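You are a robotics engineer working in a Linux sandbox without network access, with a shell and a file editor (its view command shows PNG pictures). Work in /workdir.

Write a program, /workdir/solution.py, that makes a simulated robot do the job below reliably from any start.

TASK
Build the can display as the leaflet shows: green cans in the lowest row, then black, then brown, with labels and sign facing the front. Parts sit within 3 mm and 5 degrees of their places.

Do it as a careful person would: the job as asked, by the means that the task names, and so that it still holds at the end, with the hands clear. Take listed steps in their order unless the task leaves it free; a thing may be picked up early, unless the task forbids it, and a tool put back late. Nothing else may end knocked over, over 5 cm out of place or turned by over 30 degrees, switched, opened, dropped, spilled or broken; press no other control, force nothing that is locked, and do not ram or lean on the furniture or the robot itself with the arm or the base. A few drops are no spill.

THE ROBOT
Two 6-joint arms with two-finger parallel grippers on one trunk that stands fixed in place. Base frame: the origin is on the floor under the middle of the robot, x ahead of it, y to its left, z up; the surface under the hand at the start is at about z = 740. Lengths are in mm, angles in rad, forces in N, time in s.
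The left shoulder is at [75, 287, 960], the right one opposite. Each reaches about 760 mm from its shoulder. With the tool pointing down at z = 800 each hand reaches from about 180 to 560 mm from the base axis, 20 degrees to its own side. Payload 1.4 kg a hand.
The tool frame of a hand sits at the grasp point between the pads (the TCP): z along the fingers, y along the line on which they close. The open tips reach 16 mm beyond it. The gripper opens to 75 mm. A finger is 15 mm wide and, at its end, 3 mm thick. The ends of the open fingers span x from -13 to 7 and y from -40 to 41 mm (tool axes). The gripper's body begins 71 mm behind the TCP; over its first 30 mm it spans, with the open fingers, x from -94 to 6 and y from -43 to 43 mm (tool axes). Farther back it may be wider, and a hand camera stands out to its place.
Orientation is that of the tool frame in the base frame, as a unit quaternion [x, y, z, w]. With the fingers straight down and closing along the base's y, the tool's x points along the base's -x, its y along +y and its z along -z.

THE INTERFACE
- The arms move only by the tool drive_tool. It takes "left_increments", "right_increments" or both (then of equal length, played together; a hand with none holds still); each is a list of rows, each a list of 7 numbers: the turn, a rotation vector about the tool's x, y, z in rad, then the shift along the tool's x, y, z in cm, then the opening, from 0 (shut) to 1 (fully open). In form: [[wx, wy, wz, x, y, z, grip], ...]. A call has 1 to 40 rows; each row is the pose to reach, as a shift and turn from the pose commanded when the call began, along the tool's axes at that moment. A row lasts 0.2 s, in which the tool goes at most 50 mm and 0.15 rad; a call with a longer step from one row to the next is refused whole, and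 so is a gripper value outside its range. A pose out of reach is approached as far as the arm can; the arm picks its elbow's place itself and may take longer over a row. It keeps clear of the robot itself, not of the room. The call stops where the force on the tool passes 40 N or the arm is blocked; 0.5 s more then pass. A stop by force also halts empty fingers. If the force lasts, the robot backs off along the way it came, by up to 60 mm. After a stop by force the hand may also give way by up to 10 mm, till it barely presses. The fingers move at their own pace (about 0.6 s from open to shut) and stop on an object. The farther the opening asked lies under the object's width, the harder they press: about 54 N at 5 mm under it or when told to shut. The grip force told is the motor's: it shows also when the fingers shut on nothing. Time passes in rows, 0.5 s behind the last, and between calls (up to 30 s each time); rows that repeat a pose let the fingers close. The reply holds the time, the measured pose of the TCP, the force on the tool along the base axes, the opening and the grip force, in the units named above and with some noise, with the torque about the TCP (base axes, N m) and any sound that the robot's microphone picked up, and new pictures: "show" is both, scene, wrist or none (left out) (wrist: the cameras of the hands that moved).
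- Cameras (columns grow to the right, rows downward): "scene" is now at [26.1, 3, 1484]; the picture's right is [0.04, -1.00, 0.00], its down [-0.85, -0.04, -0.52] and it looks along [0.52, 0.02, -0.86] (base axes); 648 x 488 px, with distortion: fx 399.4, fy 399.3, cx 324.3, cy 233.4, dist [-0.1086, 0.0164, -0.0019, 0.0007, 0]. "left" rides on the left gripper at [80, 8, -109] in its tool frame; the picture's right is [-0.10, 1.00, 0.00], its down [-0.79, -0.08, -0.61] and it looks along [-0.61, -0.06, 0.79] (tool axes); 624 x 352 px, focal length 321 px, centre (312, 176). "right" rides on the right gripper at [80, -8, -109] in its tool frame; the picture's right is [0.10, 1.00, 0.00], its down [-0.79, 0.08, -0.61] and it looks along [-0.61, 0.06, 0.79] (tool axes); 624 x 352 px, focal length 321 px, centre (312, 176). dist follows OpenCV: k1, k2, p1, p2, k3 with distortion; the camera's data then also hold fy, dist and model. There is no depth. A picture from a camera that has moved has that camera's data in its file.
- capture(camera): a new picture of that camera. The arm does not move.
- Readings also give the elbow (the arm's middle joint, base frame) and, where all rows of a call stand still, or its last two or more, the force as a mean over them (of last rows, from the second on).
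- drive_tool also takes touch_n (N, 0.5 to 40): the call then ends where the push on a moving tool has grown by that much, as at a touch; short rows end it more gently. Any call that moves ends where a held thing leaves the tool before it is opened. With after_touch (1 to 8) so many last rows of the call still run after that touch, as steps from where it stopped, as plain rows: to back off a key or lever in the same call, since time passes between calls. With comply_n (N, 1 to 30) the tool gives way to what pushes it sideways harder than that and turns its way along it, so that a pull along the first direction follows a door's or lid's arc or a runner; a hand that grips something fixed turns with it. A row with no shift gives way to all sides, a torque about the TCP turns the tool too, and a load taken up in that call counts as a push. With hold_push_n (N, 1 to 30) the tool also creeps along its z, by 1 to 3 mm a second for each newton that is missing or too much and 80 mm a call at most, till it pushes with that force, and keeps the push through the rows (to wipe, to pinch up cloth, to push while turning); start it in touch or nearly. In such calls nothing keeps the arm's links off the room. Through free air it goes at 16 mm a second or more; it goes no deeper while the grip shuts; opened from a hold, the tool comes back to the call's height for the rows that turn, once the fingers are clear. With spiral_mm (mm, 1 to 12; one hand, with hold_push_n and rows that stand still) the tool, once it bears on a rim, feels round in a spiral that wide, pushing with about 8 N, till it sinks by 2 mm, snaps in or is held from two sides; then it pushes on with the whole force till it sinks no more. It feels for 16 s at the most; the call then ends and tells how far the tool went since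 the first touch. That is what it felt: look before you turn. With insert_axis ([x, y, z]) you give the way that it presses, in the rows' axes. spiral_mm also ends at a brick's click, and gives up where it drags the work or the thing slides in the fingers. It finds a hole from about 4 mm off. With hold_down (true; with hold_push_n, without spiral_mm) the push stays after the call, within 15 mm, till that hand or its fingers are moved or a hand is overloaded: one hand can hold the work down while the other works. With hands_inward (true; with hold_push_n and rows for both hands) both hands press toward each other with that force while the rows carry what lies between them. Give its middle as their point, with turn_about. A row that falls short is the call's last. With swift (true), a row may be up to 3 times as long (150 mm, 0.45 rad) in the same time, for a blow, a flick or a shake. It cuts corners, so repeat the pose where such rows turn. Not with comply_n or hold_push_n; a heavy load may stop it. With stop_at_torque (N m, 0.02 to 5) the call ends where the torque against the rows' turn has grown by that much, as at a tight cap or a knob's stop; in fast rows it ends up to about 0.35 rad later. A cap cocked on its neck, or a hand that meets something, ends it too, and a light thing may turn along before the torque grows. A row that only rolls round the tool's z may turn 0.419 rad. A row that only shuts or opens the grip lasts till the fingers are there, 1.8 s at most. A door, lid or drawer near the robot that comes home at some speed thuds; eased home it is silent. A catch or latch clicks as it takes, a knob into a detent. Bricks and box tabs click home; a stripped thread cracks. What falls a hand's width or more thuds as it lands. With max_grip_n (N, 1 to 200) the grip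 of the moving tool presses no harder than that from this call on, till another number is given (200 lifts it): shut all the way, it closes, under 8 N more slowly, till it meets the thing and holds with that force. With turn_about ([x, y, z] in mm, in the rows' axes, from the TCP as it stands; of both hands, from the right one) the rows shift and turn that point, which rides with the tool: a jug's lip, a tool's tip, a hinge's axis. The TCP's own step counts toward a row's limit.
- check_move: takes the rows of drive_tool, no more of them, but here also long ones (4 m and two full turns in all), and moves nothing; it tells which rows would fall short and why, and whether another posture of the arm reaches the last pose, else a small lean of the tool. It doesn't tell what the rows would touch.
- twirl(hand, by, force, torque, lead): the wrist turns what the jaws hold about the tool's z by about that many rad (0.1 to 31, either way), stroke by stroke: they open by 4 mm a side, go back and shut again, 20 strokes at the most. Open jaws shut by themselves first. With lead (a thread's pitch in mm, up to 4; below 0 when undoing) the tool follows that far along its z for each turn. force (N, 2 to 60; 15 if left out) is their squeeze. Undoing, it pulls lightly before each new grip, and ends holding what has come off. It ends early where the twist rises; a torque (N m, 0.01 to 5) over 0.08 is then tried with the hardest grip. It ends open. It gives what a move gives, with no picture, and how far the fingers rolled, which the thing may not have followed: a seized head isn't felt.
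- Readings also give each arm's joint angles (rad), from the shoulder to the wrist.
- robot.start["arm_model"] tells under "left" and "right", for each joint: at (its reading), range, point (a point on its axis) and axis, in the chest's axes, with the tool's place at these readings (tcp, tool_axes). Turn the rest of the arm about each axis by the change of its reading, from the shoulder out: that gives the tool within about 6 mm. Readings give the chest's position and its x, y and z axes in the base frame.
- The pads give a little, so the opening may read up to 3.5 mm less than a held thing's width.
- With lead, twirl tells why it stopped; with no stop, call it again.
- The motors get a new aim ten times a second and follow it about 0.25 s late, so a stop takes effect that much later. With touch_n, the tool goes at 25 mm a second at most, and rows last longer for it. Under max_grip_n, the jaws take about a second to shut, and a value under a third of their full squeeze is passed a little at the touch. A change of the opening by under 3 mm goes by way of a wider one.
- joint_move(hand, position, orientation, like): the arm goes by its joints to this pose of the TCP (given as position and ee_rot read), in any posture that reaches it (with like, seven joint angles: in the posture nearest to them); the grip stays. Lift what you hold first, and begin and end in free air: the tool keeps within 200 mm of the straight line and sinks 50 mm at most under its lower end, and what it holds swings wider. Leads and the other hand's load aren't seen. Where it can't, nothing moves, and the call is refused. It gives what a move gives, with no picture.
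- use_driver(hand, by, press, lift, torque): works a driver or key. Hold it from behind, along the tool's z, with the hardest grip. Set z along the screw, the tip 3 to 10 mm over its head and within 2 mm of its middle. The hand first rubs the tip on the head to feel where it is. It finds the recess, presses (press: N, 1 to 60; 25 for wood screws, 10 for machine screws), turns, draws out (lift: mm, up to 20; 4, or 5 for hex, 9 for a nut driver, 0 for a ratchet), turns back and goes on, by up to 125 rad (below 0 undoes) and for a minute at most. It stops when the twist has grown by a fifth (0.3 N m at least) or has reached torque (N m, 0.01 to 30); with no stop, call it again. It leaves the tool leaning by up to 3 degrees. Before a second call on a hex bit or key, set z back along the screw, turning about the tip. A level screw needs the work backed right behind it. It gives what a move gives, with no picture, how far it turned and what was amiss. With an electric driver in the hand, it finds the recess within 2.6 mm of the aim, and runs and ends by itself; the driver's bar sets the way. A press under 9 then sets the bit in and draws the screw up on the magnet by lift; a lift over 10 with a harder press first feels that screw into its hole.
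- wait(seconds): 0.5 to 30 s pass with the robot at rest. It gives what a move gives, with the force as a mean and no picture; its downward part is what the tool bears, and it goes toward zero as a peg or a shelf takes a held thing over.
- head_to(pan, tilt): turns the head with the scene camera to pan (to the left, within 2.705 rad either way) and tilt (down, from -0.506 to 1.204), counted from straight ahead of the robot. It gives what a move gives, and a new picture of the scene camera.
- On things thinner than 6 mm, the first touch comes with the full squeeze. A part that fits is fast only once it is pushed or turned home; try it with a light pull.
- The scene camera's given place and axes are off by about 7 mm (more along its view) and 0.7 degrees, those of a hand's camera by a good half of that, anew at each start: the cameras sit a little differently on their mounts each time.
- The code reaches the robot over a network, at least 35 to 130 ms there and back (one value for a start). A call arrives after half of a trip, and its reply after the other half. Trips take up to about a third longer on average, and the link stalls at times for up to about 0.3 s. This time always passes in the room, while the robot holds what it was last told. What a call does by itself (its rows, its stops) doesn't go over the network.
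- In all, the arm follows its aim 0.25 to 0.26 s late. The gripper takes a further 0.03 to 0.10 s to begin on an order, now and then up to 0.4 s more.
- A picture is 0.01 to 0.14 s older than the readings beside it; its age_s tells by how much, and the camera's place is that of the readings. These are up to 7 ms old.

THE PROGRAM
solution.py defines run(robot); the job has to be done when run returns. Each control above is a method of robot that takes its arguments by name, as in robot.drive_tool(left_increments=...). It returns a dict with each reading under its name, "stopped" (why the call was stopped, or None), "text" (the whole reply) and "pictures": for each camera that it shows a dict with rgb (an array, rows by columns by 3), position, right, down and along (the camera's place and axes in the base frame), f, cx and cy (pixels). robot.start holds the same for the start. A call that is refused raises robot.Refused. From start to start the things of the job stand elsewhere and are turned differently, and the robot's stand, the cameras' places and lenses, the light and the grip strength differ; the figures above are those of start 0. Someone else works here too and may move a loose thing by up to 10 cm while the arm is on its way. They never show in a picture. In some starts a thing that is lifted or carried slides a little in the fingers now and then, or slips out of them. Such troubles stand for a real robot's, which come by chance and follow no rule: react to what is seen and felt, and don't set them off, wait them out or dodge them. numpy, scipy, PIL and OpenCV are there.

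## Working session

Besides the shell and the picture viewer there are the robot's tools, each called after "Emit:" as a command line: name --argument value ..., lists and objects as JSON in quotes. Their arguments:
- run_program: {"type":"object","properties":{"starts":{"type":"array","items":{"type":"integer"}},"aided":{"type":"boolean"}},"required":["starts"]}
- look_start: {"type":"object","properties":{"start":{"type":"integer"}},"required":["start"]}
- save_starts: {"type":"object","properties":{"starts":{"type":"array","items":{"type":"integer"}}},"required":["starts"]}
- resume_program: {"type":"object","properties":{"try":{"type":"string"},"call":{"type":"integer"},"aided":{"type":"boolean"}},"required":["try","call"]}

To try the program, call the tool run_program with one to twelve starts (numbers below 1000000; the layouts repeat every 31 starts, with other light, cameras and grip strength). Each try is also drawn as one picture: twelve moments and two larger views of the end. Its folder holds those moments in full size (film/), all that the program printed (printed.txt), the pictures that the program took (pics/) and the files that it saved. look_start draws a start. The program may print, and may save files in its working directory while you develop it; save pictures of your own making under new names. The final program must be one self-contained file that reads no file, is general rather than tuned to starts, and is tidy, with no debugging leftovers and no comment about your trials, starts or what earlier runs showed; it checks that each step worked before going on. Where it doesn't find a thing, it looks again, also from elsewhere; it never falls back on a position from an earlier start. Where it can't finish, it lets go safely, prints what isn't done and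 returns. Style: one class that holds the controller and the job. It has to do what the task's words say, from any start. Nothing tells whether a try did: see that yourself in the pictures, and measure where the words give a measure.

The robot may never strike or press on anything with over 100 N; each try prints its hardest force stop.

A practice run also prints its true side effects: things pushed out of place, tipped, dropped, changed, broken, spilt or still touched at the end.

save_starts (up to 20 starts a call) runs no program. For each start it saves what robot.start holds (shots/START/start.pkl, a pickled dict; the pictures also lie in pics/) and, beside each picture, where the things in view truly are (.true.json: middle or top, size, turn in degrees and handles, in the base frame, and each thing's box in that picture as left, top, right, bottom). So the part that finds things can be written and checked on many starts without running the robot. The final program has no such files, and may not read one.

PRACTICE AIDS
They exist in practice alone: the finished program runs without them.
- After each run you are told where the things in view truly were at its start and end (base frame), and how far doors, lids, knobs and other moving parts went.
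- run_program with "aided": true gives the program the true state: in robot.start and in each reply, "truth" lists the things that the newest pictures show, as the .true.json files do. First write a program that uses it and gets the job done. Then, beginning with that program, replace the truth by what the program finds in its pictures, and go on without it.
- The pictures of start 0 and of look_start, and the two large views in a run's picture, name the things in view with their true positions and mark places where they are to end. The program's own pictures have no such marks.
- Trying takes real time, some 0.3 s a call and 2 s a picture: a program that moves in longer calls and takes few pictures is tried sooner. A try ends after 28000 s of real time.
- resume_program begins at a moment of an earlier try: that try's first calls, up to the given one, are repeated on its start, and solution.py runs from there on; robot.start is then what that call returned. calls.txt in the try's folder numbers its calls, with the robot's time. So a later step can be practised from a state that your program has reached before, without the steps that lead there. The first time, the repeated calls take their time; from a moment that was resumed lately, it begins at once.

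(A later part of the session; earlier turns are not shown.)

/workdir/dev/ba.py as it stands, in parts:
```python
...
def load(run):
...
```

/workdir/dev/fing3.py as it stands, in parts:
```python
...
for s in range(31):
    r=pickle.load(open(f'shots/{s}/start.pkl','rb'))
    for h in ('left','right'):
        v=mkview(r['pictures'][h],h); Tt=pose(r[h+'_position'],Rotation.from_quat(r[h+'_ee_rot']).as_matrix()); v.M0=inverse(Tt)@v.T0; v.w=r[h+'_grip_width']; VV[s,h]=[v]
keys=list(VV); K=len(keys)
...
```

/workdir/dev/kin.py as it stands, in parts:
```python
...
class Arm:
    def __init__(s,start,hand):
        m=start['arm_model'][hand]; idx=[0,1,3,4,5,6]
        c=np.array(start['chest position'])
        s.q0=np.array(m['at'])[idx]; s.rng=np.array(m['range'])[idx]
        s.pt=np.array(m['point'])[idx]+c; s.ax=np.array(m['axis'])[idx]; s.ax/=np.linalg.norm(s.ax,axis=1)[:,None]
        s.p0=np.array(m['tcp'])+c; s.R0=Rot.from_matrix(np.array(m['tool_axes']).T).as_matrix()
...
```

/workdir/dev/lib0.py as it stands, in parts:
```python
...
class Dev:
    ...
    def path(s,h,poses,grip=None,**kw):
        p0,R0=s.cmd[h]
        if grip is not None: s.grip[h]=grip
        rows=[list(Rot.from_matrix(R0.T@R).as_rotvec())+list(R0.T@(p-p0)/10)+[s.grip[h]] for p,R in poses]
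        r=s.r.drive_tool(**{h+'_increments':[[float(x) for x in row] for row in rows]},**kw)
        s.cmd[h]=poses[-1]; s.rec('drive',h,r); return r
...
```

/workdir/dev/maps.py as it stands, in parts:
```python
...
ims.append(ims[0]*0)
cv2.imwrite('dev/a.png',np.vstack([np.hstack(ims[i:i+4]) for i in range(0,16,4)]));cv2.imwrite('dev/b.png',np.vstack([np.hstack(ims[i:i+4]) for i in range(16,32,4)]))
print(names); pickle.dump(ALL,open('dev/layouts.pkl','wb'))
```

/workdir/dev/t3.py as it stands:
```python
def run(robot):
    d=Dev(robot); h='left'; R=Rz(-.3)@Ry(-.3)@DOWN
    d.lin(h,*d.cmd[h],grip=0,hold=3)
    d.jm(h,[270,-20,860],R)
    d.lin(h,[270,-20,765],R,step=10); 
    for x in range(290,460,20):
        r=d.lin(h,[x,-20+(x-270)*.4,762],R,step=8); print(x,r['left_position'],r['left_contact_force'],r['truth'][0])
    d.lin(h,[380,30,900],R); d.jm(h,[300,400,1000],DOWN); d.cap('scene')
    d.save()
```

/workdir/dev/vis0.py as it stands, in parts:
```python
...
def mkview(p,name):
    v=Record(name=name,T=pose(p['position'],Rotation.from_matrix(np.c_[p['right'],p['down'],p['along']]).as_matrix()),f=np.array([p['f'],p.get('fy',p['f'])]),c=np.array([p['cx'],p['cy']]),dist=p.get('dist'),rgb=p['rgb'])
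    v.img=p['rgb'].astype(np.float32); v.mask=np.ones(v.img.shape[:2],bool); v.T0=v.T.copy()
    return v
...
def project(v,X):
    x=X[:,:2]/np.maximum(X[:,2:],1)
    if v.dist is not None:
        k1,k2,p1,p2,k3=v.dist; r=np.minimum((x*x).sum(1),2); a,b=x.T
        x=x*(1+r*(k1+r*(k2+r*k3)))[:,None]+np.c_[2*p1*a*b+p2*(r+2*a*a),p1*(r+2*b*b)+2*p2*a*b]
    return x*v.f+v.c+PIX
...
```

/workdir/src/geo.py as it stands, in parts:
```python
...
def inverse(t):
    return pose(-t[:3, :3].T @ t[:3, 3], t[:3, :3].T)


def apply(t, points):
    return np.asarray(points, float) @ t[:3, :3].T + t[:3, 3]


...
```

Emit:
run_program --starts '[0,2,3,5,8,9,12,17,19,21,24,28]' --aided true

```text
start 0: the program ran to its end; ended at 16 s after 22 calls; force stops 0; side effects: none; picture: runs/011_start0/film.png
truly, at the start (base frame, mm): display base middle [480.0, 46.0, 752.0], turned 166.0 degrees; stepped side middle [424.0, -143.0, 835.0], turned -1.0 degrees; stepped side middle [423.0, -188.0, 835.0], turned -1.0 degrees; three-well shelf middle [348.0, 371.0, 746.0], turned -68.0 degrees; slim sweet corn tuna can middle [355.0, -305.0, 768.0], turned -125.0 degrees; slim sweet corn tuna can middle [436.0, -428.0, 768.0], turned -74.0 degrees; slim sweet corn tuna can middle [615.0, -283.0, 768.0], turned -31.0 degrees; three-well shelf middle [487.0, 366.0, 746.0], turned -88.0 degrees; slim hot pepper tuna can middle [318.0, -405.0, 768.0], turned -74.0 degrees; slim hot pepper tuna can middle [632.0, -173.0, 768.0], turned -38.0 degrees; slim hot pepper tuna can middle [684.0, -373.0, 768.0], turned 31.0 degrees; two-well shelf middle [614.0, 355.0, 746.0], turned -70.0 degrees; slim sweet pepper tuna can middle [484.0, -305.0, 768.0], turned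 -61.0 degrees; slim sweet pepper tuna can middle [553.0, -405.0, 768.0], turned -110.0 degrees; header sign middle [423.0, -233.0, 778.0], turned 179.0 degrees; panel rest middle [423.0, -188.0, 750.0], turned -91.0 degrees
truly, at the end (base frame, mm): display base middle [480.0, 46.0, 752.0], turned 166.0 degrees; stepped side middle [424.0, -143.0, 835.0], turned -1.0 degrees; stepped side middle [423.0, -188.0, 835.0], turned -1.0 degrees; three-well shelf middle [348.0, 371.0, 746.0], turned -68.0 degrees; slim sweet corn tuna can middle [355.0, -305.0, 768.0], turned -125.0 degrees; slim sweet corn tuna can middle [436.0, -428.0, 768.0], turned -74.0 degrees; slim sweet corn tuna can middle [615.0, -283.0, 768.0], turned -31.0 degrees; three-well shelf middle [487.0, 366.0, 746.0], turned -88.0 degrees; slim hot pepper tuna can middle [318.0, -405.0, 768.0], turned -74.0 degrees; slim hot pepper tuna can middle [632.0, -173.0, 768.0], turned -38.0 degrees; slim hot pepper tuna can middle [684.0, -373.0, 768.0], turned 31.0 degrees; two-well shelf middle [614.0, 355.0, 746.0], turned -70.0 degrees; slim sweet pepper tuna can middle [484.0, -305.0, 768.0], turned -61.0 degrees; slim sweet pepper tuna can middle [553.0, -405.0, 768.0], turned -110.0 degrees; header sign middle [423.0, -233.0, 778.0], turned 179.0 degrees; tuna fillet tin middle [340.0, -530.0, 753.0], turned -87.0 degrees
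parked 6.418558359146118 4.0
cap 1.1475045680999756
refused [330, 30, 1000] it found no way there; nothing moved
cap 0.8799595832824707
cap 1.1099004745483398
cap 1.1592278480529785
cap 1.378446102142334
refused [330, -30, 1000] it found no way there; nothing moved
cap 0.7865254878997803
cap 1.27064847946167
cap 1.1594552993774414
end 29.753700017929077 15.5

start 2: the program ran to its end; ended at 15 s after 22 calls; force stops 1, the hardest at 40 N; side effects: none; picture: runs/011_start2/film.png
truly, at the start (base frame, mm): display base middle [366.0, -1.0, 752.0], turned -170.0 degrees; stepped side middle [444.0, -183.0, 835.0], turned 3.0 degrees; stepped side middle [446.0, -228.0, 835.0], turned 3.0 degrees; three-well shelf middle [308.0, 307.0, 746.0], turned 102.0 degrees; slim sweet corn tuna can middle [275.0, -335.0, 768.0], turned -123.0 degrees; slim sweet corn tuna can middle [388.0, -437.0, 768.0], turned -65.0 degrees; slim sweet corn tuna can middle [655.0, -300.0, 768.0], turned -11.0 degrees; three-well shelf middle [434.0, 315.0, 746.0], turned -82.0 degrees; slim hot pepper tuna can middle [277.0, -455.0, 768.0], turned -32.0 degrees; slim hot pepper tuna can middle [510.0, -351.0, 768.0], turned -10.0 degrees; slim hot pepper tuna can middle [594.0, -456.0, 768.0], turned -132.0 degrees; two-well shelf middle [595.0, 251.0, 746.0], turned -91.0 degrees; slim sweet pepper tuna can middle [366.0, -354.0, 768.0], turned -28.0 degrees; slim sweet pepper tuna can middle [474.0, -448.0, 768.0], turned -122.0 degrees; header sign middle [449.0, -273.0, 778.0], turned -177.0 degrees; tuna fillet tin middle [290.0, -580.0, 753.0], turned -87.0 degrees
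truly, at the end (base frame, mm): display base middle [366.0, -1.0, 752.0], turned -170.0 degrees; stepped side middle [444.0, -183.0, 835.0], turned 3.0 degrees; stepped side middle [446.0, -228.0, 835.0], turned 3.0 degrees; three-well shelf middle [308.0, 307.0, 746.0], turned 102.0 degrees; slim sweet corn tuna can middle [275.0, -335.0, 768.0], turned -123.0 degrees; slim sweet corn tuna can middle [388.0, -437.0, 768.0], turned -65.0 degrees; slim sweet corn tuna can middle [655.0, -300.0, 768.0], turned -11.0 degrees; three-well shelf middle [434.0, 315.0, 746.0], turned -82.0 degrees; slim hot pepper tuna can middle [277.0, -455.0, 768.0], turned -32.0 degrees; slim hot pepper tuna can middle [510.0, -351.0, 768.0], turned -10.0 degrees; slim hot pepper tuna can middle [594.0, -456.0, 768.0], turned -132.0 degrees; two-well shelf middle [595.0, 251.0, 746.0], turned -91.0 degrees; slim sweet pepper tuna can middle [366.0, -354.0, 768.0], turned -28.0 degrees; slim sweet pepper tuna can middle [474.0, -448.0, 768.0], turned -122.0 degrees; header sign middle [449.0, -273.0, 778.0], turned -177.0 degrees; tuna fillet tin middle [290.0, -580.0, 753.0], turned -87.0 degrees
STOP stopped (left hand): the arm was blocked (forearm on something outside); the commanded pose is now the measured one
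parked 6.366934776306152 3.9
cap 1.1850218772888184
refused [330, 30, 1000] it found no way there; nothing moved
cap 0.7668001651763916
cap 0.9571399688720703
cap 0.8999056816101074
STOP stopped (left hand): the force on the tool passed its limit at 40 N (the readings are from after the stop); the commanded pose is now the measured one
cap 0.9262607097625732
refused [330, -30, 1000] it found no way there; nothing moved
cap 0.9950358867645264
cap 1.1681921482086182
cap 0.8558909893035889
end 29.437604188919067 14.9

start 3: the program ran to its end; ended at 16 s after 22 calls; force stops 0; side effects: none; picture: runs/011_start3/film.png
truly, at the start (base frame, mm): display base middle [373.0, 124.0, 752.0], turned 174.0 degrees; stepped side middle [435.0, -40.0, 835.0], turned 0.0 degrees; stepped side middle [435.0, -85.0, 835.0], turned 0.0 degrees; three-well shelf middle [286.0, 426.0, 746.0], turned -96.0 degrees; slim sweet corn tuna can middle [300.0, -204.0, 768.0], turned -105.0 degrees; slim sweet corn tuna can middle [395.0, -281.0, 768.0], turned -91.0 degrees; slim sweet corn tuna can middle [615.0, -192.0, 768.0], turned -22.0 degrees; three-well shelf middle [452.0, 439.0, 746.0], turned -66.0 degrees; slim hot pepper tuna can middle [286.0, -322.0, 768.0], turned -136.0 degrees; slim hot pepper tuna can middle [511.0, -200.0, 768.0], turned -68.0 degrees; slim hot pepper tuna can middle [616.0, -285.0, 768.0], turned -116.0 degrees; two-well shelf middle [616.0, 225.0, 746.0], turned -82.0 degrees; slim sweet pepper tuna can middle [422.0, -202.0, 768.0], turned -40.0 degrees; slim sweet pepper tuna can middle [485.0, -291.0, 768.0], turned -151.0 degrees; header sign middle [435.0, -130.0, 778.0], turned -180.0 degrees; tuna fillet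 tin middle [290.0, -430.0, 753.0], turned -87.0 degrees
truly, at the end (base frame, mm): display base middle [373.0, 124.0, 752.0], turned 174.0 degrees; stepped side middle [435.0, -40.0, 835.0], turned 0.0 degrees; stepped side middle [435.0, -85.0, 835.0], turned 0.0 degrees; three-well shelf middle [286.0, 426.0, 746.0], turned -96.0 degrees; slim sweet corn tuna can middle [300.0, -204.0, 768.0], turned -105.0 degrees; slim sweet corn tuna can middle [395.0, -281.0, 768.0], turned -91.0 degrees; slim sweet corn tuna can middle [615.0, -192.0, 768.0], turned -22.0 degrees; three-well shelf middle [452.0, 439.0, 746.0], turned -66.0 degrees; slim hot pepper tuna can middle [286.0, -322.0, 768.0], turned -136.0 degrees; slim hot pepper tuna can middle [511.0, -200.0, 768.0], turned -68.0 degrees; slim hot pepper tuna can middle [616.0, -285.0, 768.0], turned -116.0 degrees; two-well shelf middle [616.0, 225.0, 746.0], turned -82.0 degrees; slim sweet pepper tuna can middle [422.0, -202.0, 768.0], turned -40.0 degrees; slim sweet pepper tuna can middle [485.0, -291.0, 768.0], turned -151.0 degrees; header sign middle [435.0, -130.0, 778.0], turned -180.0 degrees; tuna fillet tin middle [290.0, -430.0, 753.0], turned -87.0 degrees
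parked 5.111918210983276 3.6
cap 0.9639461040496826
refused [330, 30, 1000] it found no way there; nothing moved
cap 0.8058128356933594
cap 0.6239809989929199
cap 0.7948544025421143
cap 0.827683687210083
refused [330, -30, 1000] it found no way there; nothing moved
cap 0.6050405502319336
cap 0.828495979309082
cap 1.0622894763946533
end 23.37462091445923 15.7

start 5: the program ran to its end; ended at 15 s after 22 calls; force stops 0; side effects: none; picture: runs/011_start5/film.png
truly, at the start (base frame, mm): display base middle [550.0, 107.0, 752.0], turned -171.0 degrees; stepped side middle [479.0, -78.0, 835.0], turned 0.0 degrees; stepped side middle [479.0, -123.0, 835.0], turned 0.0 degrees; three-well shelf middle [347.0, 407.0, 746.0], turned -104.0 degrees; slim sweet corn tuna can middle [352.0, -253.0, 768.0], turned -134.0 degrees; slim sweet corn tuna can middle [438.0, -337.0, 768.0], turned -65.0 degrees; slim sweet corn tuna can middle [657.0, -181.0, 768.0], turned -68.0 degrees; three-well shelf middle [470.0, 399.0, 746.0], turned -93.0 degrees; slim hot pepper tuna can middle [339.0, -346.0, 768.0], turned -38.0 degrees; slim hot pepper tuna can middle [528.0, -246.0, 768.0], turned -13.0 degrees; slim hot pepper tuna can middle [646.0, -310.0, 768.0], turned -157.0 degrees; two-well shelf middle [560.0, 400.0, 746.0], turned -91.0 degrees; slim sweet pepper tuna can middle [438.0, -255.0, 768.0], turned -45.0 degrees; slim sweet pepper tuna can middle [546.0, -338.0, 768.0], turned -127.0 degrees; header sign middle [479.0, -168.0, 778.0], turned 180.0 degrees; tuna fillet tin middle [340.0, -480.0, 753.0], turned -87.0 degrees
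truly, at the end (base frame, mm): display base middle [550.0, 107.0, 752.0], turned -171.0 degrees; stepped side middle [479.0, -78.0, 835.0], turned 0.0 degrees; stepped side middle [479.0, -123.0, 835.0], turned 0.0 degrees; three-well shelf middle [347.0, 407.0, 746.0], turned -104.0 degrees; slim sweet corn tuna can middle [352.0, -253.0, 768.0], turned -134.0 degrees; slim sweet corn tuna can middle [438.0, -337.0, 768.0], turned -65.0 degrees; slim sweet corn tuna can middle [657.0, -181.0, 768.0], turned -68.0 degrees; three-well shelf middle [470.0, 399.0, 746.0], turned -93.0 degrees; slim hot pepper tuna can middle [339.0, -346.0, 768.0], turned -38.0 degrees; slim hot pepper tuna can middle [528.0, -246.0, 768.0], turned -13.0 degrees; slim hot pepper tuna can middle [646.0, -310.0, 768.0], turned -157.0 degrees; two-well shelf middle [560.0, 400.0, 746.0], turned -91.0 degrees; slim sweet pepper tuna can middle [438.0, -255.0, 768.0], turned -45.0 degrees; slim sweet pepper tuna can middle [546.0, -338.0, 768.0], turned -127.0 degrees; header sign middle [479.0, -168.0, 778.0], turned 180.0 degrees; tuna fillet tin middle [340.0, -480.0, 753.0], turned -87.0 degrees
parked 6.077848434448242 3.6
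cap 0.9322073459625244
refused [330, 30, 1000] it found no way there; nothing moved
cap 0.5591576099395752
cap 0.7760252952575684
cap 0.7101523876190186
cap 0.9073188304901123
refused [330, -30, 1000] it found no way there; nothing moved
cap 0.6536228656768799
cap 1.1720991134643555
cap 1.080970287322998
end 25.4157555103302 14.8

start 8: the program ran to its end; ended at 16 s after 22 calls; force stops 0; side effects: none; picture: runs/011_start8/film.png
truly, at the start (base frame, mm): display base middle [488.0, -13.0, 752.0], turned -6.0 degrees; stepped side middle [483.0, -186.0, 835.0], turned 4.0 degrees; stepped side middle [486.0, -231.0, 835.0], turned 4.0 degrees; three-well shelf middle [336.0, 309.0, 746.0], turned -103.0 degrees; slim sweet corn tuna can middle [342.0, -350.0, 768.0], turned -125.0 degrees; slim sweet corn tuna can middle [440.0, -468.0, 768.0], turned -72.0 degrees; slim sweet corn tuna can middle [604.0, -351.0, 768.0], turned -45.0 degrees; three-well shelf middle [506.0, 302.0, 746.0], turned -102.0 degrees; slim hot pepper tuna can middle [358.0, -454.0, 768.0], turned -82.0 degrees; slim hot pepper tuna can middle [521.0, -355.0, 768.0], turned -45.0 degrees; slim hot pepper tuna can middle [661.0, -436.0, 768.0], turned -115.0 degrees; two-well shelf middle [702.0, 264.0, 746.0], turned -147.0 degrees; slim sweet pepper tuna can middle [433.0, -359.0, 768.0], turned -46.0 degrees; slim sweet pepper tuna can middle [560.0, -455.0, 768.0], turned 161.0 degrees; header sign middle [489.0, -276.0, 778.0], turned -176.0 degrees; tuna fillet tin middle [340.0, -580.0, 753.0], turned -87.0 degrees
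truly, at the end (base frame, mm): display base middle [488.0, -13.0, 752.0], turned -6.0 degrees; stepped side middle [483.0, -186.0, 835.0], turned 4.0 degrees; stepped side middle [486.0, -231.0, 835.0], turned 4.0 degrees; three-well shelf middle [336.0, 309.0, 746.0], turned -103.0 degrees; slim sweet corn tuna can middle [342.0, -350.0, 768.0], turned -125.0 degrees; slim sweet corn tuna can middle [440.0, -468.0, 768.0], turned -72.0 degrees; slim sweet corn tuna can middle [604.0, -351.0, 768.0], turned -45.0 degrees; three-well shelf middle [506.0, 302.0, 746.0], turned -102.0 degrees; slim hot pepper tuna can middle [358.0, -454.0, 768.0], turned -82.0 degrees; slim hot pepper tuna can middle [521.0, -355.0, 768.0], turned -45.0 degrees; slim hot pepper tuna can middle [661.0, -436.0, 768.0], turned -115.0 degrees; two-well shelf middle [702.0, 264.0, 746.0], turned -147.0 degrees; slim sweet pepper tuna can middle [433.0, -359.0, 768.0], turned -46.0 degrees; slim sweet pepper tuna can middle [560.0, -455.0, 768.0], turned 161.0 degrees; header sign middle [489.0, -276.0, 778.0], turned -176.0 degrees; tuna fillet tin middle [340.0, -580.0, 753.0], turned -87.0 degrees
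parked 6.274954557418823 3.8
cap 0.9817225933074951
refused [330, 30, 1000] it found no way there; nothing moved
cap 0.7110753059387207
cap 0.8899495601654053
cap 0.8901758193969727
cap 0.9568960666656494
refused [330, -30, 1000] it found no way there; nothing moved
cap 0.9295024871826172
cap 0.9620718955993652
cap 0.8816812038421631
end 27.16332769393921 15.8

start 9: the program ran to its end; ended at 16 s after 22 calls; force stops 0; side effects: none; picture: runs/011_start9/film.png
truly, at the start (base frame, mm): display base middle [493.0, 87.0, 752.0], turned 2.0 degrees; stepped side middle [441.0, -83.0, 835.0], turned -1.0 degrees; stepped side middle [440.0, -128.0, 835.0], turned -1.0 degrees; three-well shelf middle [441.0, 396.0, 746.0], turned -119.0 degrees; slim sweet corn tuna can middle [310.0, -246.0, 768.0], turned -126.0 degrees; slim sweet corn tuna can middle [438.0, -337.0, 768.0], turned -65.0 degrees; slim sweet corn tuna can middle [604.0, -255.0, 768.0], turned -45.0 degrees; three-well shelf middle [302.0, 383.0, 746.0], turned 91.0 degrees; slim hot pepper tuna can middle [350.0, -346.0, 768.0], turned -103.0 degrees; slim hot pepper tuna can middle [521.0, -255.0, 768.0], turned -45.0 degrees; slim hot pepper tuna can middle [715.0, -323.0, 768.0], turned -151.0 degrees; two-well shelf middle [683.0, 350.0, 746.0], turned -35.0 degrees; slim sweet pepper tuna can middle [405.0, -251.0, 768.0], turned -24.0 degrees; slim sweet pepper tuna can middle [583.0, -350.0, 768.0], turned -126.0 degrees; header sign middle [439.0, -173.0, 778.0], turned 179.0 degrees; tuna fillet tin middle [340.0, -480.0, 753.0], turned -87.0 degrees
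truly, at the end (base frame, mm): display base middle [493.0, 87.0, 752.0], turned 2.0 degrees; stepped side middle [441.0, -83.0, 835.0], turned -1.0 degrees; stepped side middle [440.0, -128.0, 835.0], turned -1.0 degrees; three-well shelf middle [441.0, 396.0, 746.0], turned -119.0 degrees; slim sweet corn tuna can middle [310.0, -246.0, 768.0], turned -126.0 degrees; slim sweet corn tuna can middle [438.0, -337.0, 768.0], turned -65.0 degrees; slim sweet corn tuna can middle [604.0, -255.0, 768.0], turned -45.0 degrees; three-well shelf middle [302.0, 383.0, 746.0], turned 91.0 degrees; slim hot pepper tuna can middle [350.0, -346.0, 768.0], turned -103.0 degrees; slim hot pepper tuna can middle [521.0, -255.0, 768.0], turned -45.0 degrees; slim hot pepper tuna can middle [715.0, -323.0, 768.0], turned -151.0 degrees; two-well shelf middle [683.0, 350.0, 746.0], turned -35.0 degrees; slim sweet pepper tuna can middle [405.0, -251.0, 768.0], turned -24.0 degrees; slim sweet pepper tuna can middle [583.0, -350.0, 768.0], turned -126.0 degrees; header sign middle [439.0, -173.0, 778.0], turned 179.0 degrees; tuna fillet tin middle [340.0, -480.0, 753.0], turned -87.0 degrees
parked 5.001140117645264 3.5
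cap 1.0259721279144287
refused [330, 30, 1000] it found no way there; nothing moved
cap 0.8309023380279541
cap 0.9504051208496094
cap 1.1234652996063232
cap 1.1186788082122803
refused [330, -30, 1000] it found no way there; nothing moved
cap 1.196509599685669
cap 0.9481799602508545
cap 1.4710395336151123
end 28.53176188468933 15.8

start 12: the program ran to its end; ended at 16 s after 22 calls; force stops 0; side effects: none; picture: runs/011_start12/film.png
truly, at the start (base frame, mm): display base middle [375.0, 46.0, 752.0], turned 92.0 degrees; stepped side middle [355.0, -146.0, 835.0], turned 0.0 degrees; stepped side middle [356.0, -191.0, 835.0], turned 0.0 degrees; three-well shelf middle [279.0, 362.0, 746.0], turned -87.0 degrees; slim sweet corn tuna can middle [255.0, -305.0, 768.0], turned -125.0 degrees; slim sweet corn tuna can middle [338.0, -434.0, 768.0], turned -95.0 degrees; slim sweet corn tuna can middle [621.0, -280.0, 768.0], turned -53.0 degrees; three-well shelf middle [370.0, 334.0, 746.0], turned -89.0 degrees; slim hot pepper tuna can middle [227.0, -414.0, 768.0], turned -51.0 degrees; slim hot pepper tuna can middle [421.0, -305.0, 768.0], turned -45.0 degrees; slim hot pepper tuna can middle [571.0, -411.0, 768.0], turned -157.0 degrees; two-well shelf middle [574.0, 419.0, 746.0], turned -160.0 degrees; slim sweet pepper tuna can middle [338.0, -305.0, 768.0], turned -45.0 degrees; slim sweet pepper tuna can middle [455.0, -381.0, 768.0], turned -102.0 degrees; header sign middle [356.0, -236.0, 778.0], turned -180.0 degrees; panel rest middle [356.0, -191.0, 750.0], turned -90.0 degrees
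truly, at the end (base frame, mm): display base middle [375.0, 46.0, 752.0], turned 92.0 degrees; stepped side middle [355.0, -146.0, 835.0], turned 0.0 degrees; stepped side middle [356.0, -191.0, 835.0], turned 0.0 degrees; three-well shelf middle [279.0, 362.0, 746.0], turned -87.0 degrees; slim sweet corn tuna can middle [255.0, -305.0, 768.0], turned -125.0 degrees; slim sweet corn tuna can middle [338.0, -434.0, 768.0], turned -95.0 degrees; slim sweet corn tuna can middle [621.0, -280.0, 768.0], turned -53.0 degrees; three-well shelf middle [370.0, 334.0, 746.0], turned -89.0 degrees; slim hot pepper tuna can middle [227.0, -414.0, 768.0], turned -51.0 degrees; slim hot pepper tuna can middle [421.0, -305.0, 768.0], turned -45.0 degrees; slim hot pepper tuna can middle [571.0, -411.0, 768.0], turned -157.0 degrees; two-well shelf middle [574.0, 419.0, 746.0], turned -160.0 degrees; slim sweet pepper tuna can middle [338.0, -305.0, 768.0], turned -45.0 degrees; slim sweet pepper tuna can middle [455.0, -381.0, 768.0], turned -102.0 degrees; header sign middle [356.0, -236.0, 778.0], turned -180.0 degrees; tuna fillet tin middle [240.0, -530.0, 753.0], turned -87.0 degrees
parked 6.542661905288696 4.2
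cap 1.0278301239013672
refused [330, 30, 1000] it found no way there; nothing moved
cap 0.599353551864624
cap 0.8951401710510254
cap 1.0868580341339111
cap 0.9070899486541748
refused [330, -30, 1000] it found no way there; nothing moved
cap 0.9607234001159668
cap 0.9358112812042236
cap 0.9403636455535889
end 28.274781942367554 15.8

start 17: the program ran to its end; ended at 15 s after 22 calls; force stops 0; side effects: none; picture: runs/011_start17/film.png
truly, at the start (base frame, mm): display base middle [503.0, 110.0, 752.0], turned -178.0 degrees; stepped side middle [457.0, -77.0, 835.0], turned 15.0 degrees; stepped side middle [469.0, -120.0, 835.0], turned 15.0 degrees; three-well shelf middle [279.0, 395.0, 746.0], turned -84.0 degrees; slim sweet corn tuna can middle [296.0, -142.0, 768.0], turned -127.0 degrees; slim sweet corn tuna can middle [388.0, -337.0, 768.0], turned -65.0 degrees; slim sweet corn tuna can middle [554.0, -255.0, 768.0], turned -45.0 degrees; three-well shelf middle [288.0, 72.0, 746.0], turned -83.0 degrees; slim hot pepper tuna can middle [282.0, -372.0, 768.0], turned -69.0 degrees; slim hot pepper tuna can middle [471.0, -255.0, 768.0], turned -45.0 degrees; slim hot pepper tuna can middle [571.0, -371.0, 768.0], turned -97.0 degrees; two-well shelf middle [518.0, 358.0, 746.0], turned 171.0 degrees; slim sweet pepper tuna can middle [295.0, -247.0, 768.0], turned -40.0 degrees; slim sweet pepper tuna can middle [480.0, -361.0, 768.0], turned -130.0 degrees; header sign middle [480.0, -164.0, 778.0], turned -165.0 degrees; tuna fillet tin middle [290.0, -480.0, 753.0], turned -87.0 degrees
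truly, at the end (base frame, mm): display base middle [503.0, 110.0, 752.0], turned -178.0 degrees; stepped side middle [457.0, -77.0, 835.0], turned 15.0 degrees; stepped side middle [469.0, -120.0, 835.0], turned 15.0 degrees; three-well shelf middle [279.0, 395.0, 746.0], turned -84.0 degrees; slim sweet corn tuna can middle [296.0, -142.0, 768.0], turned -127.0 degrees; slim sweet corn tuna can middle [388.0, -337.0, 768.0], turned -65.0 degrees; slim sweet corn tuna can middle [554.0, -255.0, 768.0], turned -45.0 degrees; three-well shelf middle [288.0, 72.0, 746.0], turned -83.0 degrees; slim hot pepper tuna can middle [282.0, -372.0, 768.0], turned -69.0 degrees; slim hot pepper tuna can middle [471.0, -255.0, 768.0], turned -45.0 degrees; slim hot pepper tuna can middle [571.0, -371.0, 768.0], turned -97.0 degrees; two-well shelf middle [518.0, 358.0, 746.0], turned 171.0 degrees; slim sweet pepper tuna can middle [295.0, -247.0, 768.0], turned -40.0 degrees; slim sweet pepper tuna can middle [480.0, -361.0, 768.0], turned -130.0 degrees; header sign middle [480.0, -164.0, 778.0], turned -165.0 degrees; tuna fillet tin middle [290.0, -480.0, 753.0], turned -87.0 degrees
parked 5.359517335891724 3.5
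cap 0.9081435203552246
refused [330, 30, 1000] it found no way there; nothing moved
cap 0.9381613731384277
cap 0.6381072998046875
cap 0.8728206157684326
cap 0.889545202255249
refused [330, -30, 1000] it found no way there; nothing moved
cap 0.6675043106079102
cap 0.8097147941589355
cap 1.0807578563690186
end 22.96330690383911 14.5

start 19: the program ran to its end; ended at 15 s after 22 calls; force stops 1, the hardest at 40 N; side effects: none; picture: runs/011_start19/film.png
truly, at the start (base frame, mm): display base middle [436.0, -3.0, 752.0], turned -84.0 degrees; stepped side middle [381.0, -193.0, 835.0], turned -2.0 degrees; stepped side middle [379.0, -238.0, 835.0], turned -2.0 degrees; three-well shelf middle [347.0, 294.0, 746.0], turned -84.0 degrees; slim sweet corn tuna can middle [281.0, -346.0, 768.0], turned -88.0 degrees; slim sweet corn tuna can middle [388.0, -437.0, 768.0], turned -65.0 degrees; slim sweet corn tuna can middle [672.0, -272.0, 768.0], turned -97.0 degrees; three-well shelf middle [626.0, 149.0, 746.0], turned 93.0 degrees; slim hot pepper tuna can middle [279.0, -457.0, 768.0], turned 86.0 degrees; slim hot pepper tuna can middle [563.0, -285.0, 768.0], turned -68.0 degrees; slim hot pepper tuna can middle [576.0, -377.0, 768.0], turned -153.0 degrees; two-well shelf middle [508.0, 304.0, 746.0], turned -87.0 degrees; slim sweet pepper tuna can middle [366.0, -355.0, 768.0], turned -40.0 degrees; slim sweet pepper tuna can middle [534.0, -470.0, 768.0], turned -139.0 degrees; header sign middle [378.0, -283.0, 778.0], turned 178.0 degrees; tuna fillet tin middle [290.0, -580.0, 753.0], turned -87.0 degrees
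truly, at the end (base frame, mm): display base middle [436.0, -3.0, 752.0], turned -84.0 degrees; stepped side middle [381.0, -193.0, 835.0], turned -2.0 degrees; stepped side middle [379.0, -238.0, 835.0], turned -2.0 degrees; three-well shelf middle [347.0, 294.0, 746.0], turned -84.0 degrees; slim sweet corn tuna can middle [281.0, -346.0, 768.0], turned -88.0 degrees; slim sweet corn tuna can middle [388.0, -437.0, 768.0], turned -65.0 degrees; slim sweet corn tuna can middle [672.0, -272.0, 768.0], turned -97.0 degrees; three-well shelf middle [626.0, 149.0, 746.0], turned 93.0 degrees; slim hot pepper tuna can middle [279.0, -457.0, 768.0], turned 86.0 degrees; slim hot pepper tuna can middle [563.0, -285.0, 768.0], turned -68.0 degrees; slim hot pepper tuna can middle [576.0, -377.0, 768.0], turned -153.0 degrees; two-well shelf middle [508.0, 304.0, 746.0], turned -87.0 degrees; slim sweet pepper tuna can middle [366.0, -355.0, 768.0], turned -40.0 degrees; slim sweet pepper tuna can middle [534.0, -470.0, 768.0], turned -139.0 degrees; header sign middle [378.0, -283.0, 778.0], turned 178.0 degrees; tuna fillet tin middle [290.0, -580.0, 753.0], turned -87.0 degrees
parked 5.354196548461914 3.6
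cap 0.8390800952911377
refused [330, 30, 1000] it found no way there; nothing moved
cap 0.6497769355773926
cap 1.042022943496704
cap 0.740180253982544
STOP stopped (left hand): the force on the tool passed its limit at 40 N (the readings are from after the stop); the commanded pose is now the measured one
cap 0.8467586040496826
refused [330, -30, 1000] it found no way there; nothing moved
cap 0.5630111694335938
cap 0.8811557292938232
cap 0.7378320693969727
end 24.251016855239868 14.7

start 21: the program ran to its end; ended at 16 s after 22 calls; force stops 0; side effects: none; picture: runs/011_start21/film.png
truly, at the start (base frame, mm): display base middle [490.0, 106.0, 752.0], turned -1.0 degrees; stepped side middle [503.0, -71.0, 835.0], turned 2.0 degrees; stepped side middle [504.0, -116.0, 835.0], turned 2.0 degrees; three-well shelf middle [297.0, 300.0, 746.0], turned -92.0 degrees; slim sweet corn tuna can middle [317.0, -113.0, 768.0], turned 23.0 degrees; slim sweet corn tuna can middle [380.0, -349.0, 768.0], turned -71.0 degrees; slim sweet corn tuna can middle [675.0, -243.0, 768.0], turned -36.0 degrees; three-well shelf middle [435.0, 388.0, 746.0], turned -75.0 degrees; slim hot pepper tuna can middle [290.0, -227.0, 768.0], turned -47.0 degrees; slim hot pepper tuna can middle [496.0, -237.0, 768.0], turned -45.0 degrees; slim hot pepper tuna can middle [580.0, -310.0, 768.0], turned -99.0 degrees; two-well shelf middle [641.0, 470.0, 746.0], turned 2.0 degrees; slim sweet pepper tuna can middle [380.0, -243.0, 768.0], turned -48.0 degrees; slim sweet pepper tuna can middle [466.0, -344.0, 768.0], turned -112.0 degrees; header sign middle [505.0, -161.0, 778.0], turned -178.0 degrees; tuna fillet tin middle [290.0, -480.0, 753.0],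 turned -87.0 degrees
truly, at the end (base frame, mm): display base middle [490.0, 106.0, 752.0], turned -1.0 degrees; stepped side middle [503.0, -71.0, 835.0], turned 2.0 degrees; stepped side middle [504.0, -116.0, 835.0], turned 2.0 degrees; three-well shelf middle [297.0, 300.0, 746.0], turned -92.0 degrees; slim sweet corn tuna can middle [317.0, -113.0, 768.0], turned 23.0 degrees; slim sweet corn tuna can middle [380.0, -349.0, 768.0], turned -71.0 degrees; slim sweet corn tuna can middle [675.0, -243.0, 768.0], turned -36.0 degrees; three-well shelf middle [435.0, 388.0, 746.0], turned -75.0 degrees; slim hot pepper tuna can middle [290.0, -227.0, 768.0], turned -47.0 degrees; slim hot pepper tuna can middle [496.0, -237.0, 768.0], turned -45.0 degrees; slim hot pepper tuna can middle [580.0, -310.0, 768.0], turned -99.0 degrees; two-well shelf middle [641.0, 470.0, 746.0], turned 2.0 degrees; slim sweet pepper tuna can middle [380.0, -243.0, 768.0], turned -48.0 degrees; slim sweet pepper tuna can middle [466.0, -344.0, 768.0], turned -112.0 degrees; header sign middle [505.0, -161.0, 778.0], turned -178.0 degrees; tuna fillet tin middle [290.0, -480.0, 753.0], turned -87.0 degrees
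parked 5.406240463256836 3.8
cap 0.922060489654541
refused [330, 30, 1000] it found no way there; nothing moved
cap 0.9642610549926758
cap 0.6525297164916992
cap 0.9274961948394775
cap 0.896991491317749
refused [330, -30, 1000] it found no way there; nothing moved
cap 0.7106349468231201
cap 0.8554811477661133
cap 1.078075647354126
end 23.928451776504517 15.6

start 24: the program ran to its end; ended at 16 s after 22 calls; force stops 0; side effects: none; picture: runs/011_start24/film.png
truly, at the start (base frame, mm): display base middle [367.0, 7.0, 752.0], turned -92.0 degrees; stepped side middle [349.0, -173.0, 835.0], turned -7.0 degrees; stepped side middle [344.0, -218.0, 835.0], turned -7.0 degrees; three-well shelf middle [250.0, 292.0, 746.0], turned -74.0 degrees; slim sweet corn tuna can middle [216.0, -353.0, 768.0], turned -119.0 degrees; slim sweet corn tuna can middle [338.0, -437.0, 768.0], turned -65.0 degrees; slim sweet corn tuna can middle [632.0, -259.0, 768.0], turned -105.0 degrees; three-well shelf middle [361.0, 314.0, 746.0], turned -89.0 degrees; slim hot pepper tuna can middle [235.0, -471.0, 768.0], turned -60.0 degrees; slim hot pepper tuna can middle [450.0, -341.0, 768.0], turned -29.0 degrees; slim hot pepper tuna can middle [587.0, -392.0, 768.0], turned -111.0 degrees; two-well shelf middle [472.0, 309.0, 746.0], turned -97.0 degrees; slim sweet pepper tuna can middle [323.0, -342.0, 768.0], turned -42.0 degrees; slim sweet pepper tuna can middle [454.0, -439.0, 768.0], turned -154.0 degrees; header sign middle [339.0, -263.0, 778.0], turned 173.0 degrees; panel rest middle [344.0, -218.0, 750.0], turned -97.0 degrees
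truly, at the end (base frame, mm): display base middle [367.0, 7.0, 752.0], turned -92.0 degrees; stepped side middle [349.0, -173.0, 835.0], turned -7.0 degrees; stepped side middle [344.0, -218.0, 835.0], turned -7.0 degrees; three-well shelf middle [250.0, 292.0, 746.0], turned -74.0 degrees; slim sweet corn tuna can middle [216.0, -353.0, 768.0], turned -119.0 degrees; slim sweet corn tuna can middle [338.0, -437.0, 768.0], turned -65.0 degrees; slim sweet corn tuna can middle [632.0, -259.0, 768.0], turned -105.0 degrees; three-well shelf middle [361.0, 314.0, 746.0], turned -89.0 degrees; slim hot pepper tuna can middle [235.0, -471.0, 768.0], turned -60.0 degrees; slim hot pepper tuna can middle [450.0, -341.0, 768.0], turned -29.0 degrees; slim hot pepper tuna can middle [587.0, -392.0, 768.0], turned -111.0 degrees; two-well shelf middle [472.0, 309.0, 746.0], turned -97.0 degrees; slim sweet pepper tuna can middle [323.0, -342.0, 768.0], turned -42.0 degrees; slim sweet pepper tuna can middle [454.0, -439.0, 768.0], turned -154.0 degrees; header sign middle [339.0, -263.0, 778.0], turned 173.0 degrees; tuna fillet tin middle [240.0, -580.0, 753.0], turned -87.0 degrees
parked 7.06239128112793 4.1
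cap 0.8769841194152832
refused [330, 30, 1000] it found no way there; nothing moved
cap 0.5886969566345215
cap 0.5827498435974121
cap 0.9636056423187256
STOP stopped (left hand): the arm was blocked (forearm on something outside); the commanded pose is now the measured one
cap 1.0067591667175293
refused [330, -30, 1000] it found no way there; nothing moved
cap 0.784553050994873
cap 1.084261417388916
cap 1.0228335857391357
end 26.01528000831604 15.7

start 28: the program ran to its end; ended at 16 s after 22 calls; force stops 0; side effects: none; picture: runs/011_start28/film.png
truly, at the start (base frame, mm): display base middle [565.0, 143.0, 752.0], turned 86.0 degrees; stepped side middle [491.0, -34.0, 835.0], turned -3.0 degrees; stepped side middle [489.0, -79.0, 835.0], turned -3.0 degrees; three-well shelf middle [338.0, 277.0, 746.0], turned 98.0 degrees; slim sweet corn tuna can middle [342.0, -184.0, 768.0], turned -102.0 degrees; slim sweet corn tuna can middle [438.0, -287.0, 768.0], turned -65.0 degrees; slim sweet corn tuna can middle [656.0, -189.0, 768.0], turned -68.0 degrees; three-well shelf middle [434.0, 437.0, 746.0], turned -91.0 degrees; slim hot pepper tuna can middle [337.0, -298.0, 768.0], turned -65.0 degrees; slim hot pepper tuna can middle [536.0, -198.0, 768.0], turned -40.0 degrees; slim hot pepper tuna can middle [679.0, -294.0, 768.0], turned -155.0 degrees; two-well shelf middle [651.0, 445.0, 746.0], turned -105.0 degrees; slim sweet pepper tuna can middle [436.0, -198.0, 768.0], turned -47.0 degrees; slim sweet pepper tuna can middle [584.0, -303.0, 768.0], turned -130.0 degrees; header sign middle [486.0, -124.0, 778.0], turned 177.0 degrees; tuna fillet tin middle [340.0, -430.0, 753.0], turned -87.0 degrees
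truly, at the end (base frame, mm): display base middle [565.0, 143.0, 752.0], turned 86.0 degrees; stepped side middle [491.0, -34.0, 835.0], turned -3.0 degrees; stepped side middle [489.0, -79.0, 835.0], turned -3.0 degrees; three-well shelf middle [338.0, 277.0, 746.0], turned 98.0 degrees; slim sweet corn tuna can middle [342.0, -184.0, 768.0], turned -102.0 degrees; slim sweet corn tuna can middle [438.0, -287.0, 768.0], turned -65.0 degrees; slim sweet corn tuna can middle [656.0, -189.0, 768.0], turned -68.0 degrees; three-well shelf middle [434.0, 437.0, 746.0], turned -91.0 degrees; slim hot pepper tuna can middle [337.0, -298.0, 768.0], turned -65.0 degrees; slim hot pepper tuna can middle [536.0, -198.0, 768.0], turned -40.0 degrees; slim hot pepper tuna can middle [679.0, -294.0, 768.0], turned -155.0 degrees; two-well shelf middle [651.0, 445.0, 746.0], turned -105.0 degrees; slim sweet pepper tuna can middle [436.0, -198.0, 768.0], turned -47.0 degrees; slim sweet pepper tuna can middle [584.0, -303.0, 768.0], turned -130.0 degrees; header sign middle [486.0, -124.0, 778.0], turned 177.0 degrees; tuna fillet tin middle [340.0, -430.0, 753.0], turned -87.0 degrees
parked 5.779303312301636 3.7
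cap 0.9797091484069824
refused [330, 30, 1000] it found no way there; nothing moved
cap 0.6480422019958496
cap 0.782428503036499
cap 0.9949123859405518
cap 1.0147535800933838
refused [330, -30, 1000] it found no way there; nothing moved
cap 0.9956793785095215
cap 1.1761350631713867
cap 1.076120138168335
end 27.32075309753418 15.6
```

```bash
cd /workdir; for d in runs/011*; do echo $d $(stat -c %y $d/solution.py | cut -c12-19) $(stat -c %y $d/log.pkl | cut -c12-19) $(cat $d/printed.txt | cut -c1-30| sed 's/\(\.[0-9]\)[0-9]*/\1/g'); done
```

```text
runs/011_start0 05:39:02 05:39:32 parked 6.4 4.0 cap 1.1 refused [330, 30, 1000] it fou cap 0.8 cap 1.1 cap 1.1 cap 1.3 refused [330, -30, 1000] it fo cap 0.7 cap 1.2 cap 1.1 end 29.7 15.5
runs/011_start12 05:38:59 05:39:28 parked 6.5 4.2 cap 1.0 refused [330, 30, 1000] it fou cap 0.5 cap 0.8 cap 1.0 cap 0.9 refused [330, -30, 1000] it fo cap 0.9 cap 0.9 cap 0.9 end 28.2 15.8
runs/011_start17 05:39:55 05:40:19 parked 5.3 3.5 cap 0.9 refused [330, 30, 1000] it fou cap 0.9 cap 0.6 cap 0.8 cap 0.8 refused [330, -30, 1000] it fo cap 0.6 cap 0.8 cap 1.0 end 22.9 14.5
runs/011_start19 05:39:53 05:40:18 parked 5.3 3.6 cap 0.8 refused [330, 30, 1000] it fou cap 0.6 cap 1.0 cap 0.7 STOP stopped (left hand): the cap 0.8 refused [330, -30, 1000] it fo cap 0.5 cap 0.8 cap 0.7 end 24.2 14.7
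runs/011_start2 05:38:59 05:39:29 STOP stopped (left hand): the parked 6.3 3.9 cap 1.1 refused [330, 30, 1000] it fou cap 0.7 cap 0.9 cap 0.8 STOP stopped (left hand): the cap 0.9 refused [330, -30, 1000] it fo cap 0.9 cap 1.1 cap 0.8 end 29.4 14.9
runs/011_start21 05:39:55 05:40:20 parked 5.4 3.8 cap 0.9 refused [330, 30, 1000] it fou cap 0.9 cap 0.6 cap 0.9 cap 0.8 refused [330, -30, 1000] it fo cap 0.7 cap 0.8 cap 1.0 end 23.9 15.6
runs/011_start24 05:39:29 05:39:57 parked 7.0 4.1 cap 0.8 refused [330, 30, 1000] it fou cap 0.5 cap 0.5 cap 0.9 STOP stopped (left hand): the cap 1.0 refused [330, -30, 1000] it fo cap 0.7 cap 1.0 cap 1.0 end 26.0 15.7
runs/011_start28 05:39:29 05:39:57 parked 5.7 3.7 cap 0.9 refused [330, 30, 1000] it fou cap 0.6 cap 0.7 cap 0.9 cap 1.0 refused [330, -30, 1000] it fo cap 0.9 cap 1.1 cap 1.0 end 27.3 15.6
runs/011_start3 05:39:56 05:40:20 parked 5.1 3.6 cap 0.9 refused [330, 30, 1000] it fou cap 0.8 cap 0.6 cap 0.7 cap 0.8 refused [330, -30, 1000] it fo cap 0.6 cap 0.8 cap 1.0 end 23.3 15.7
runs/011_start5 05:39:28 05:39:55 parked 6.0 3.6 cap 0.9 refused [330, 30, 1000] it fou cap 0.5 cap 0.7 cap 0.7 cap 0.9 refused [330, -30, 1000] it fo cap 0.6 cap 1.1 cap 1.0 end 25.4 14.8
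runs/011_start8 05:39:30 05:39:59 parked 6.2 3.8 cap 0.9 refused [330, 30, 1000] it fou cap 0.7 cap 0.8 cap 0.8 cap 0.9 refused [330, -30, 1000] it fo cap 0.9 cap 0.9 cap 0.8 end 27.1 15.8
runs/011_start9 05:39:02 05:39:31 parked 5.0 3.5 cap 1.0 refused [330, 30, 1000] it fou cap 0.8 cap 0.9 cap 1.1 cap 1.1 refused [330, -30, 1000] it fo cap 1.1 cap 0.9 cap 1.4 end 28.5 15.8
```

```bash
cd /workdir; cat > dev/s1.py <<'E'
import pickle,cv2,numpy as np,sys,glob
sys.path.insert(0,'dev')
from vis0 import *
ims=[]
for s in (2,24,8,12,21,28):
    L=pickle.load(open(f'runs/011_start{s}/log.pkl','rb')); p=[e for e in L if e['kind']=='head'][0]['r']['pictures']['scene']; v=mkview(p,'scene')
    im=v.rgb[:,:,::-1].copy()
    for y in range(400,800,100):
        u=project(v,apply(inverse(v.T),[[x,y,740] for x in (200,900)])).astype(int); cv2.line(im,tuple(u[0]),tuple(u[1]),(0,255,255),1); cv2.putText(im,str(y),tuple(u[1]-[20,(y-400)//10]),0,.35,(0,255,255))
    cv2.putText(im,str(s),(5,20),0,.7,(0,0,255),2); ims.append(im)
    print(s,[(e['r']['left_position'],e['r']['left_elbow']) for e in L if e['r'].get('stopped')], L[0]['r']['left_position'],L[0]['r']['right_position'])
cv2.imwrite('dev/a.png',np.vstack([np.hstack(ims[:3]),np.hstack(ims[3:])]))
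P=[]
for s in range(31):
    r=pickle.load(open(f'shots/{s}/start.pkl','rb')); P.append(r['left_position']+r['right_position'])
print(np.min(P,0),np.max(P,0)); print(r['arm_model']['left'])
E
python dev/s1.py
```

```text
2 [([293.0, 409.5, 1012.7], [97.1, 314.9, 1223.0]), ([314.4, 408.5, 1009.4], [100.0, 314.8, 1222.9])] [270.3, 43.5, 968.0] [213.9, -514.1, 1007.0]
24 [([302.4, 410.5, 1016.9], [91.0, 314.0, 1224.0])] [265.7, 50.4, 963.7] [297.8, -260.6, 985.5]
8 [] [270.0, 41.5, 966.9] [213.1, -512.4, 1019.7]
12 [] [262.8, 63.4, 968.6] [283.6, -173.9, 1027.0]
21 [] [264.7, 72.1, 966.0] [251.5, -479.4, 984.6]
28 [] [254.1, 95.7, 1006.0] [261.9, -465.4, 968.9]
[ 249.2   12.3  959.3  209.3 -590.4  958.3] [ 318.9  448.9 1023.4  360.6 -173.9 1027. ]
{'at': [0.73077, 0.23405, 0.0, 1.40656, 1.49714, 1.58057, 0.72169], 'range': [[-2.58309, 3.01942], [-1.53589, 2.05949], [0.0, 0.0], [0.03491, 3.05433], [-1.53589, 1.53589], [0.03491, 3.10669], [-2.05949, 2.05949]], 'point': [[60.0, 300.0, -40.9], [74.9, 286.6, 0.0], [74.9, 286.6, 0.0], [120.5, 245.8, 256.8], [305.6, 79.8, 299.6], [335.2, 53.3, 225.7], [306.1, 79.8, 190.3]], 'axis': [[0.0, 0.0, -1.0], [0.6675, 0.7446, 0.0], [0.0, 0.0, 0.0], [0.6675, 0.7446, 0.0], [0.6675, 0.7446, 0.0], [0.7446, -0.6675, 0.0038], [-0.0093, -0.0047, 0.9999]], 'slides': [False, False, False, False, False, False, False], 'tcp': [263.3, 80.9, 58.9], 'tool_axes': [[-0.9999, 0.0092, -0.0093], [0.0091, 0.9999, 0.0048], [0.0093, 0.0047, -0.9999]]}
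```

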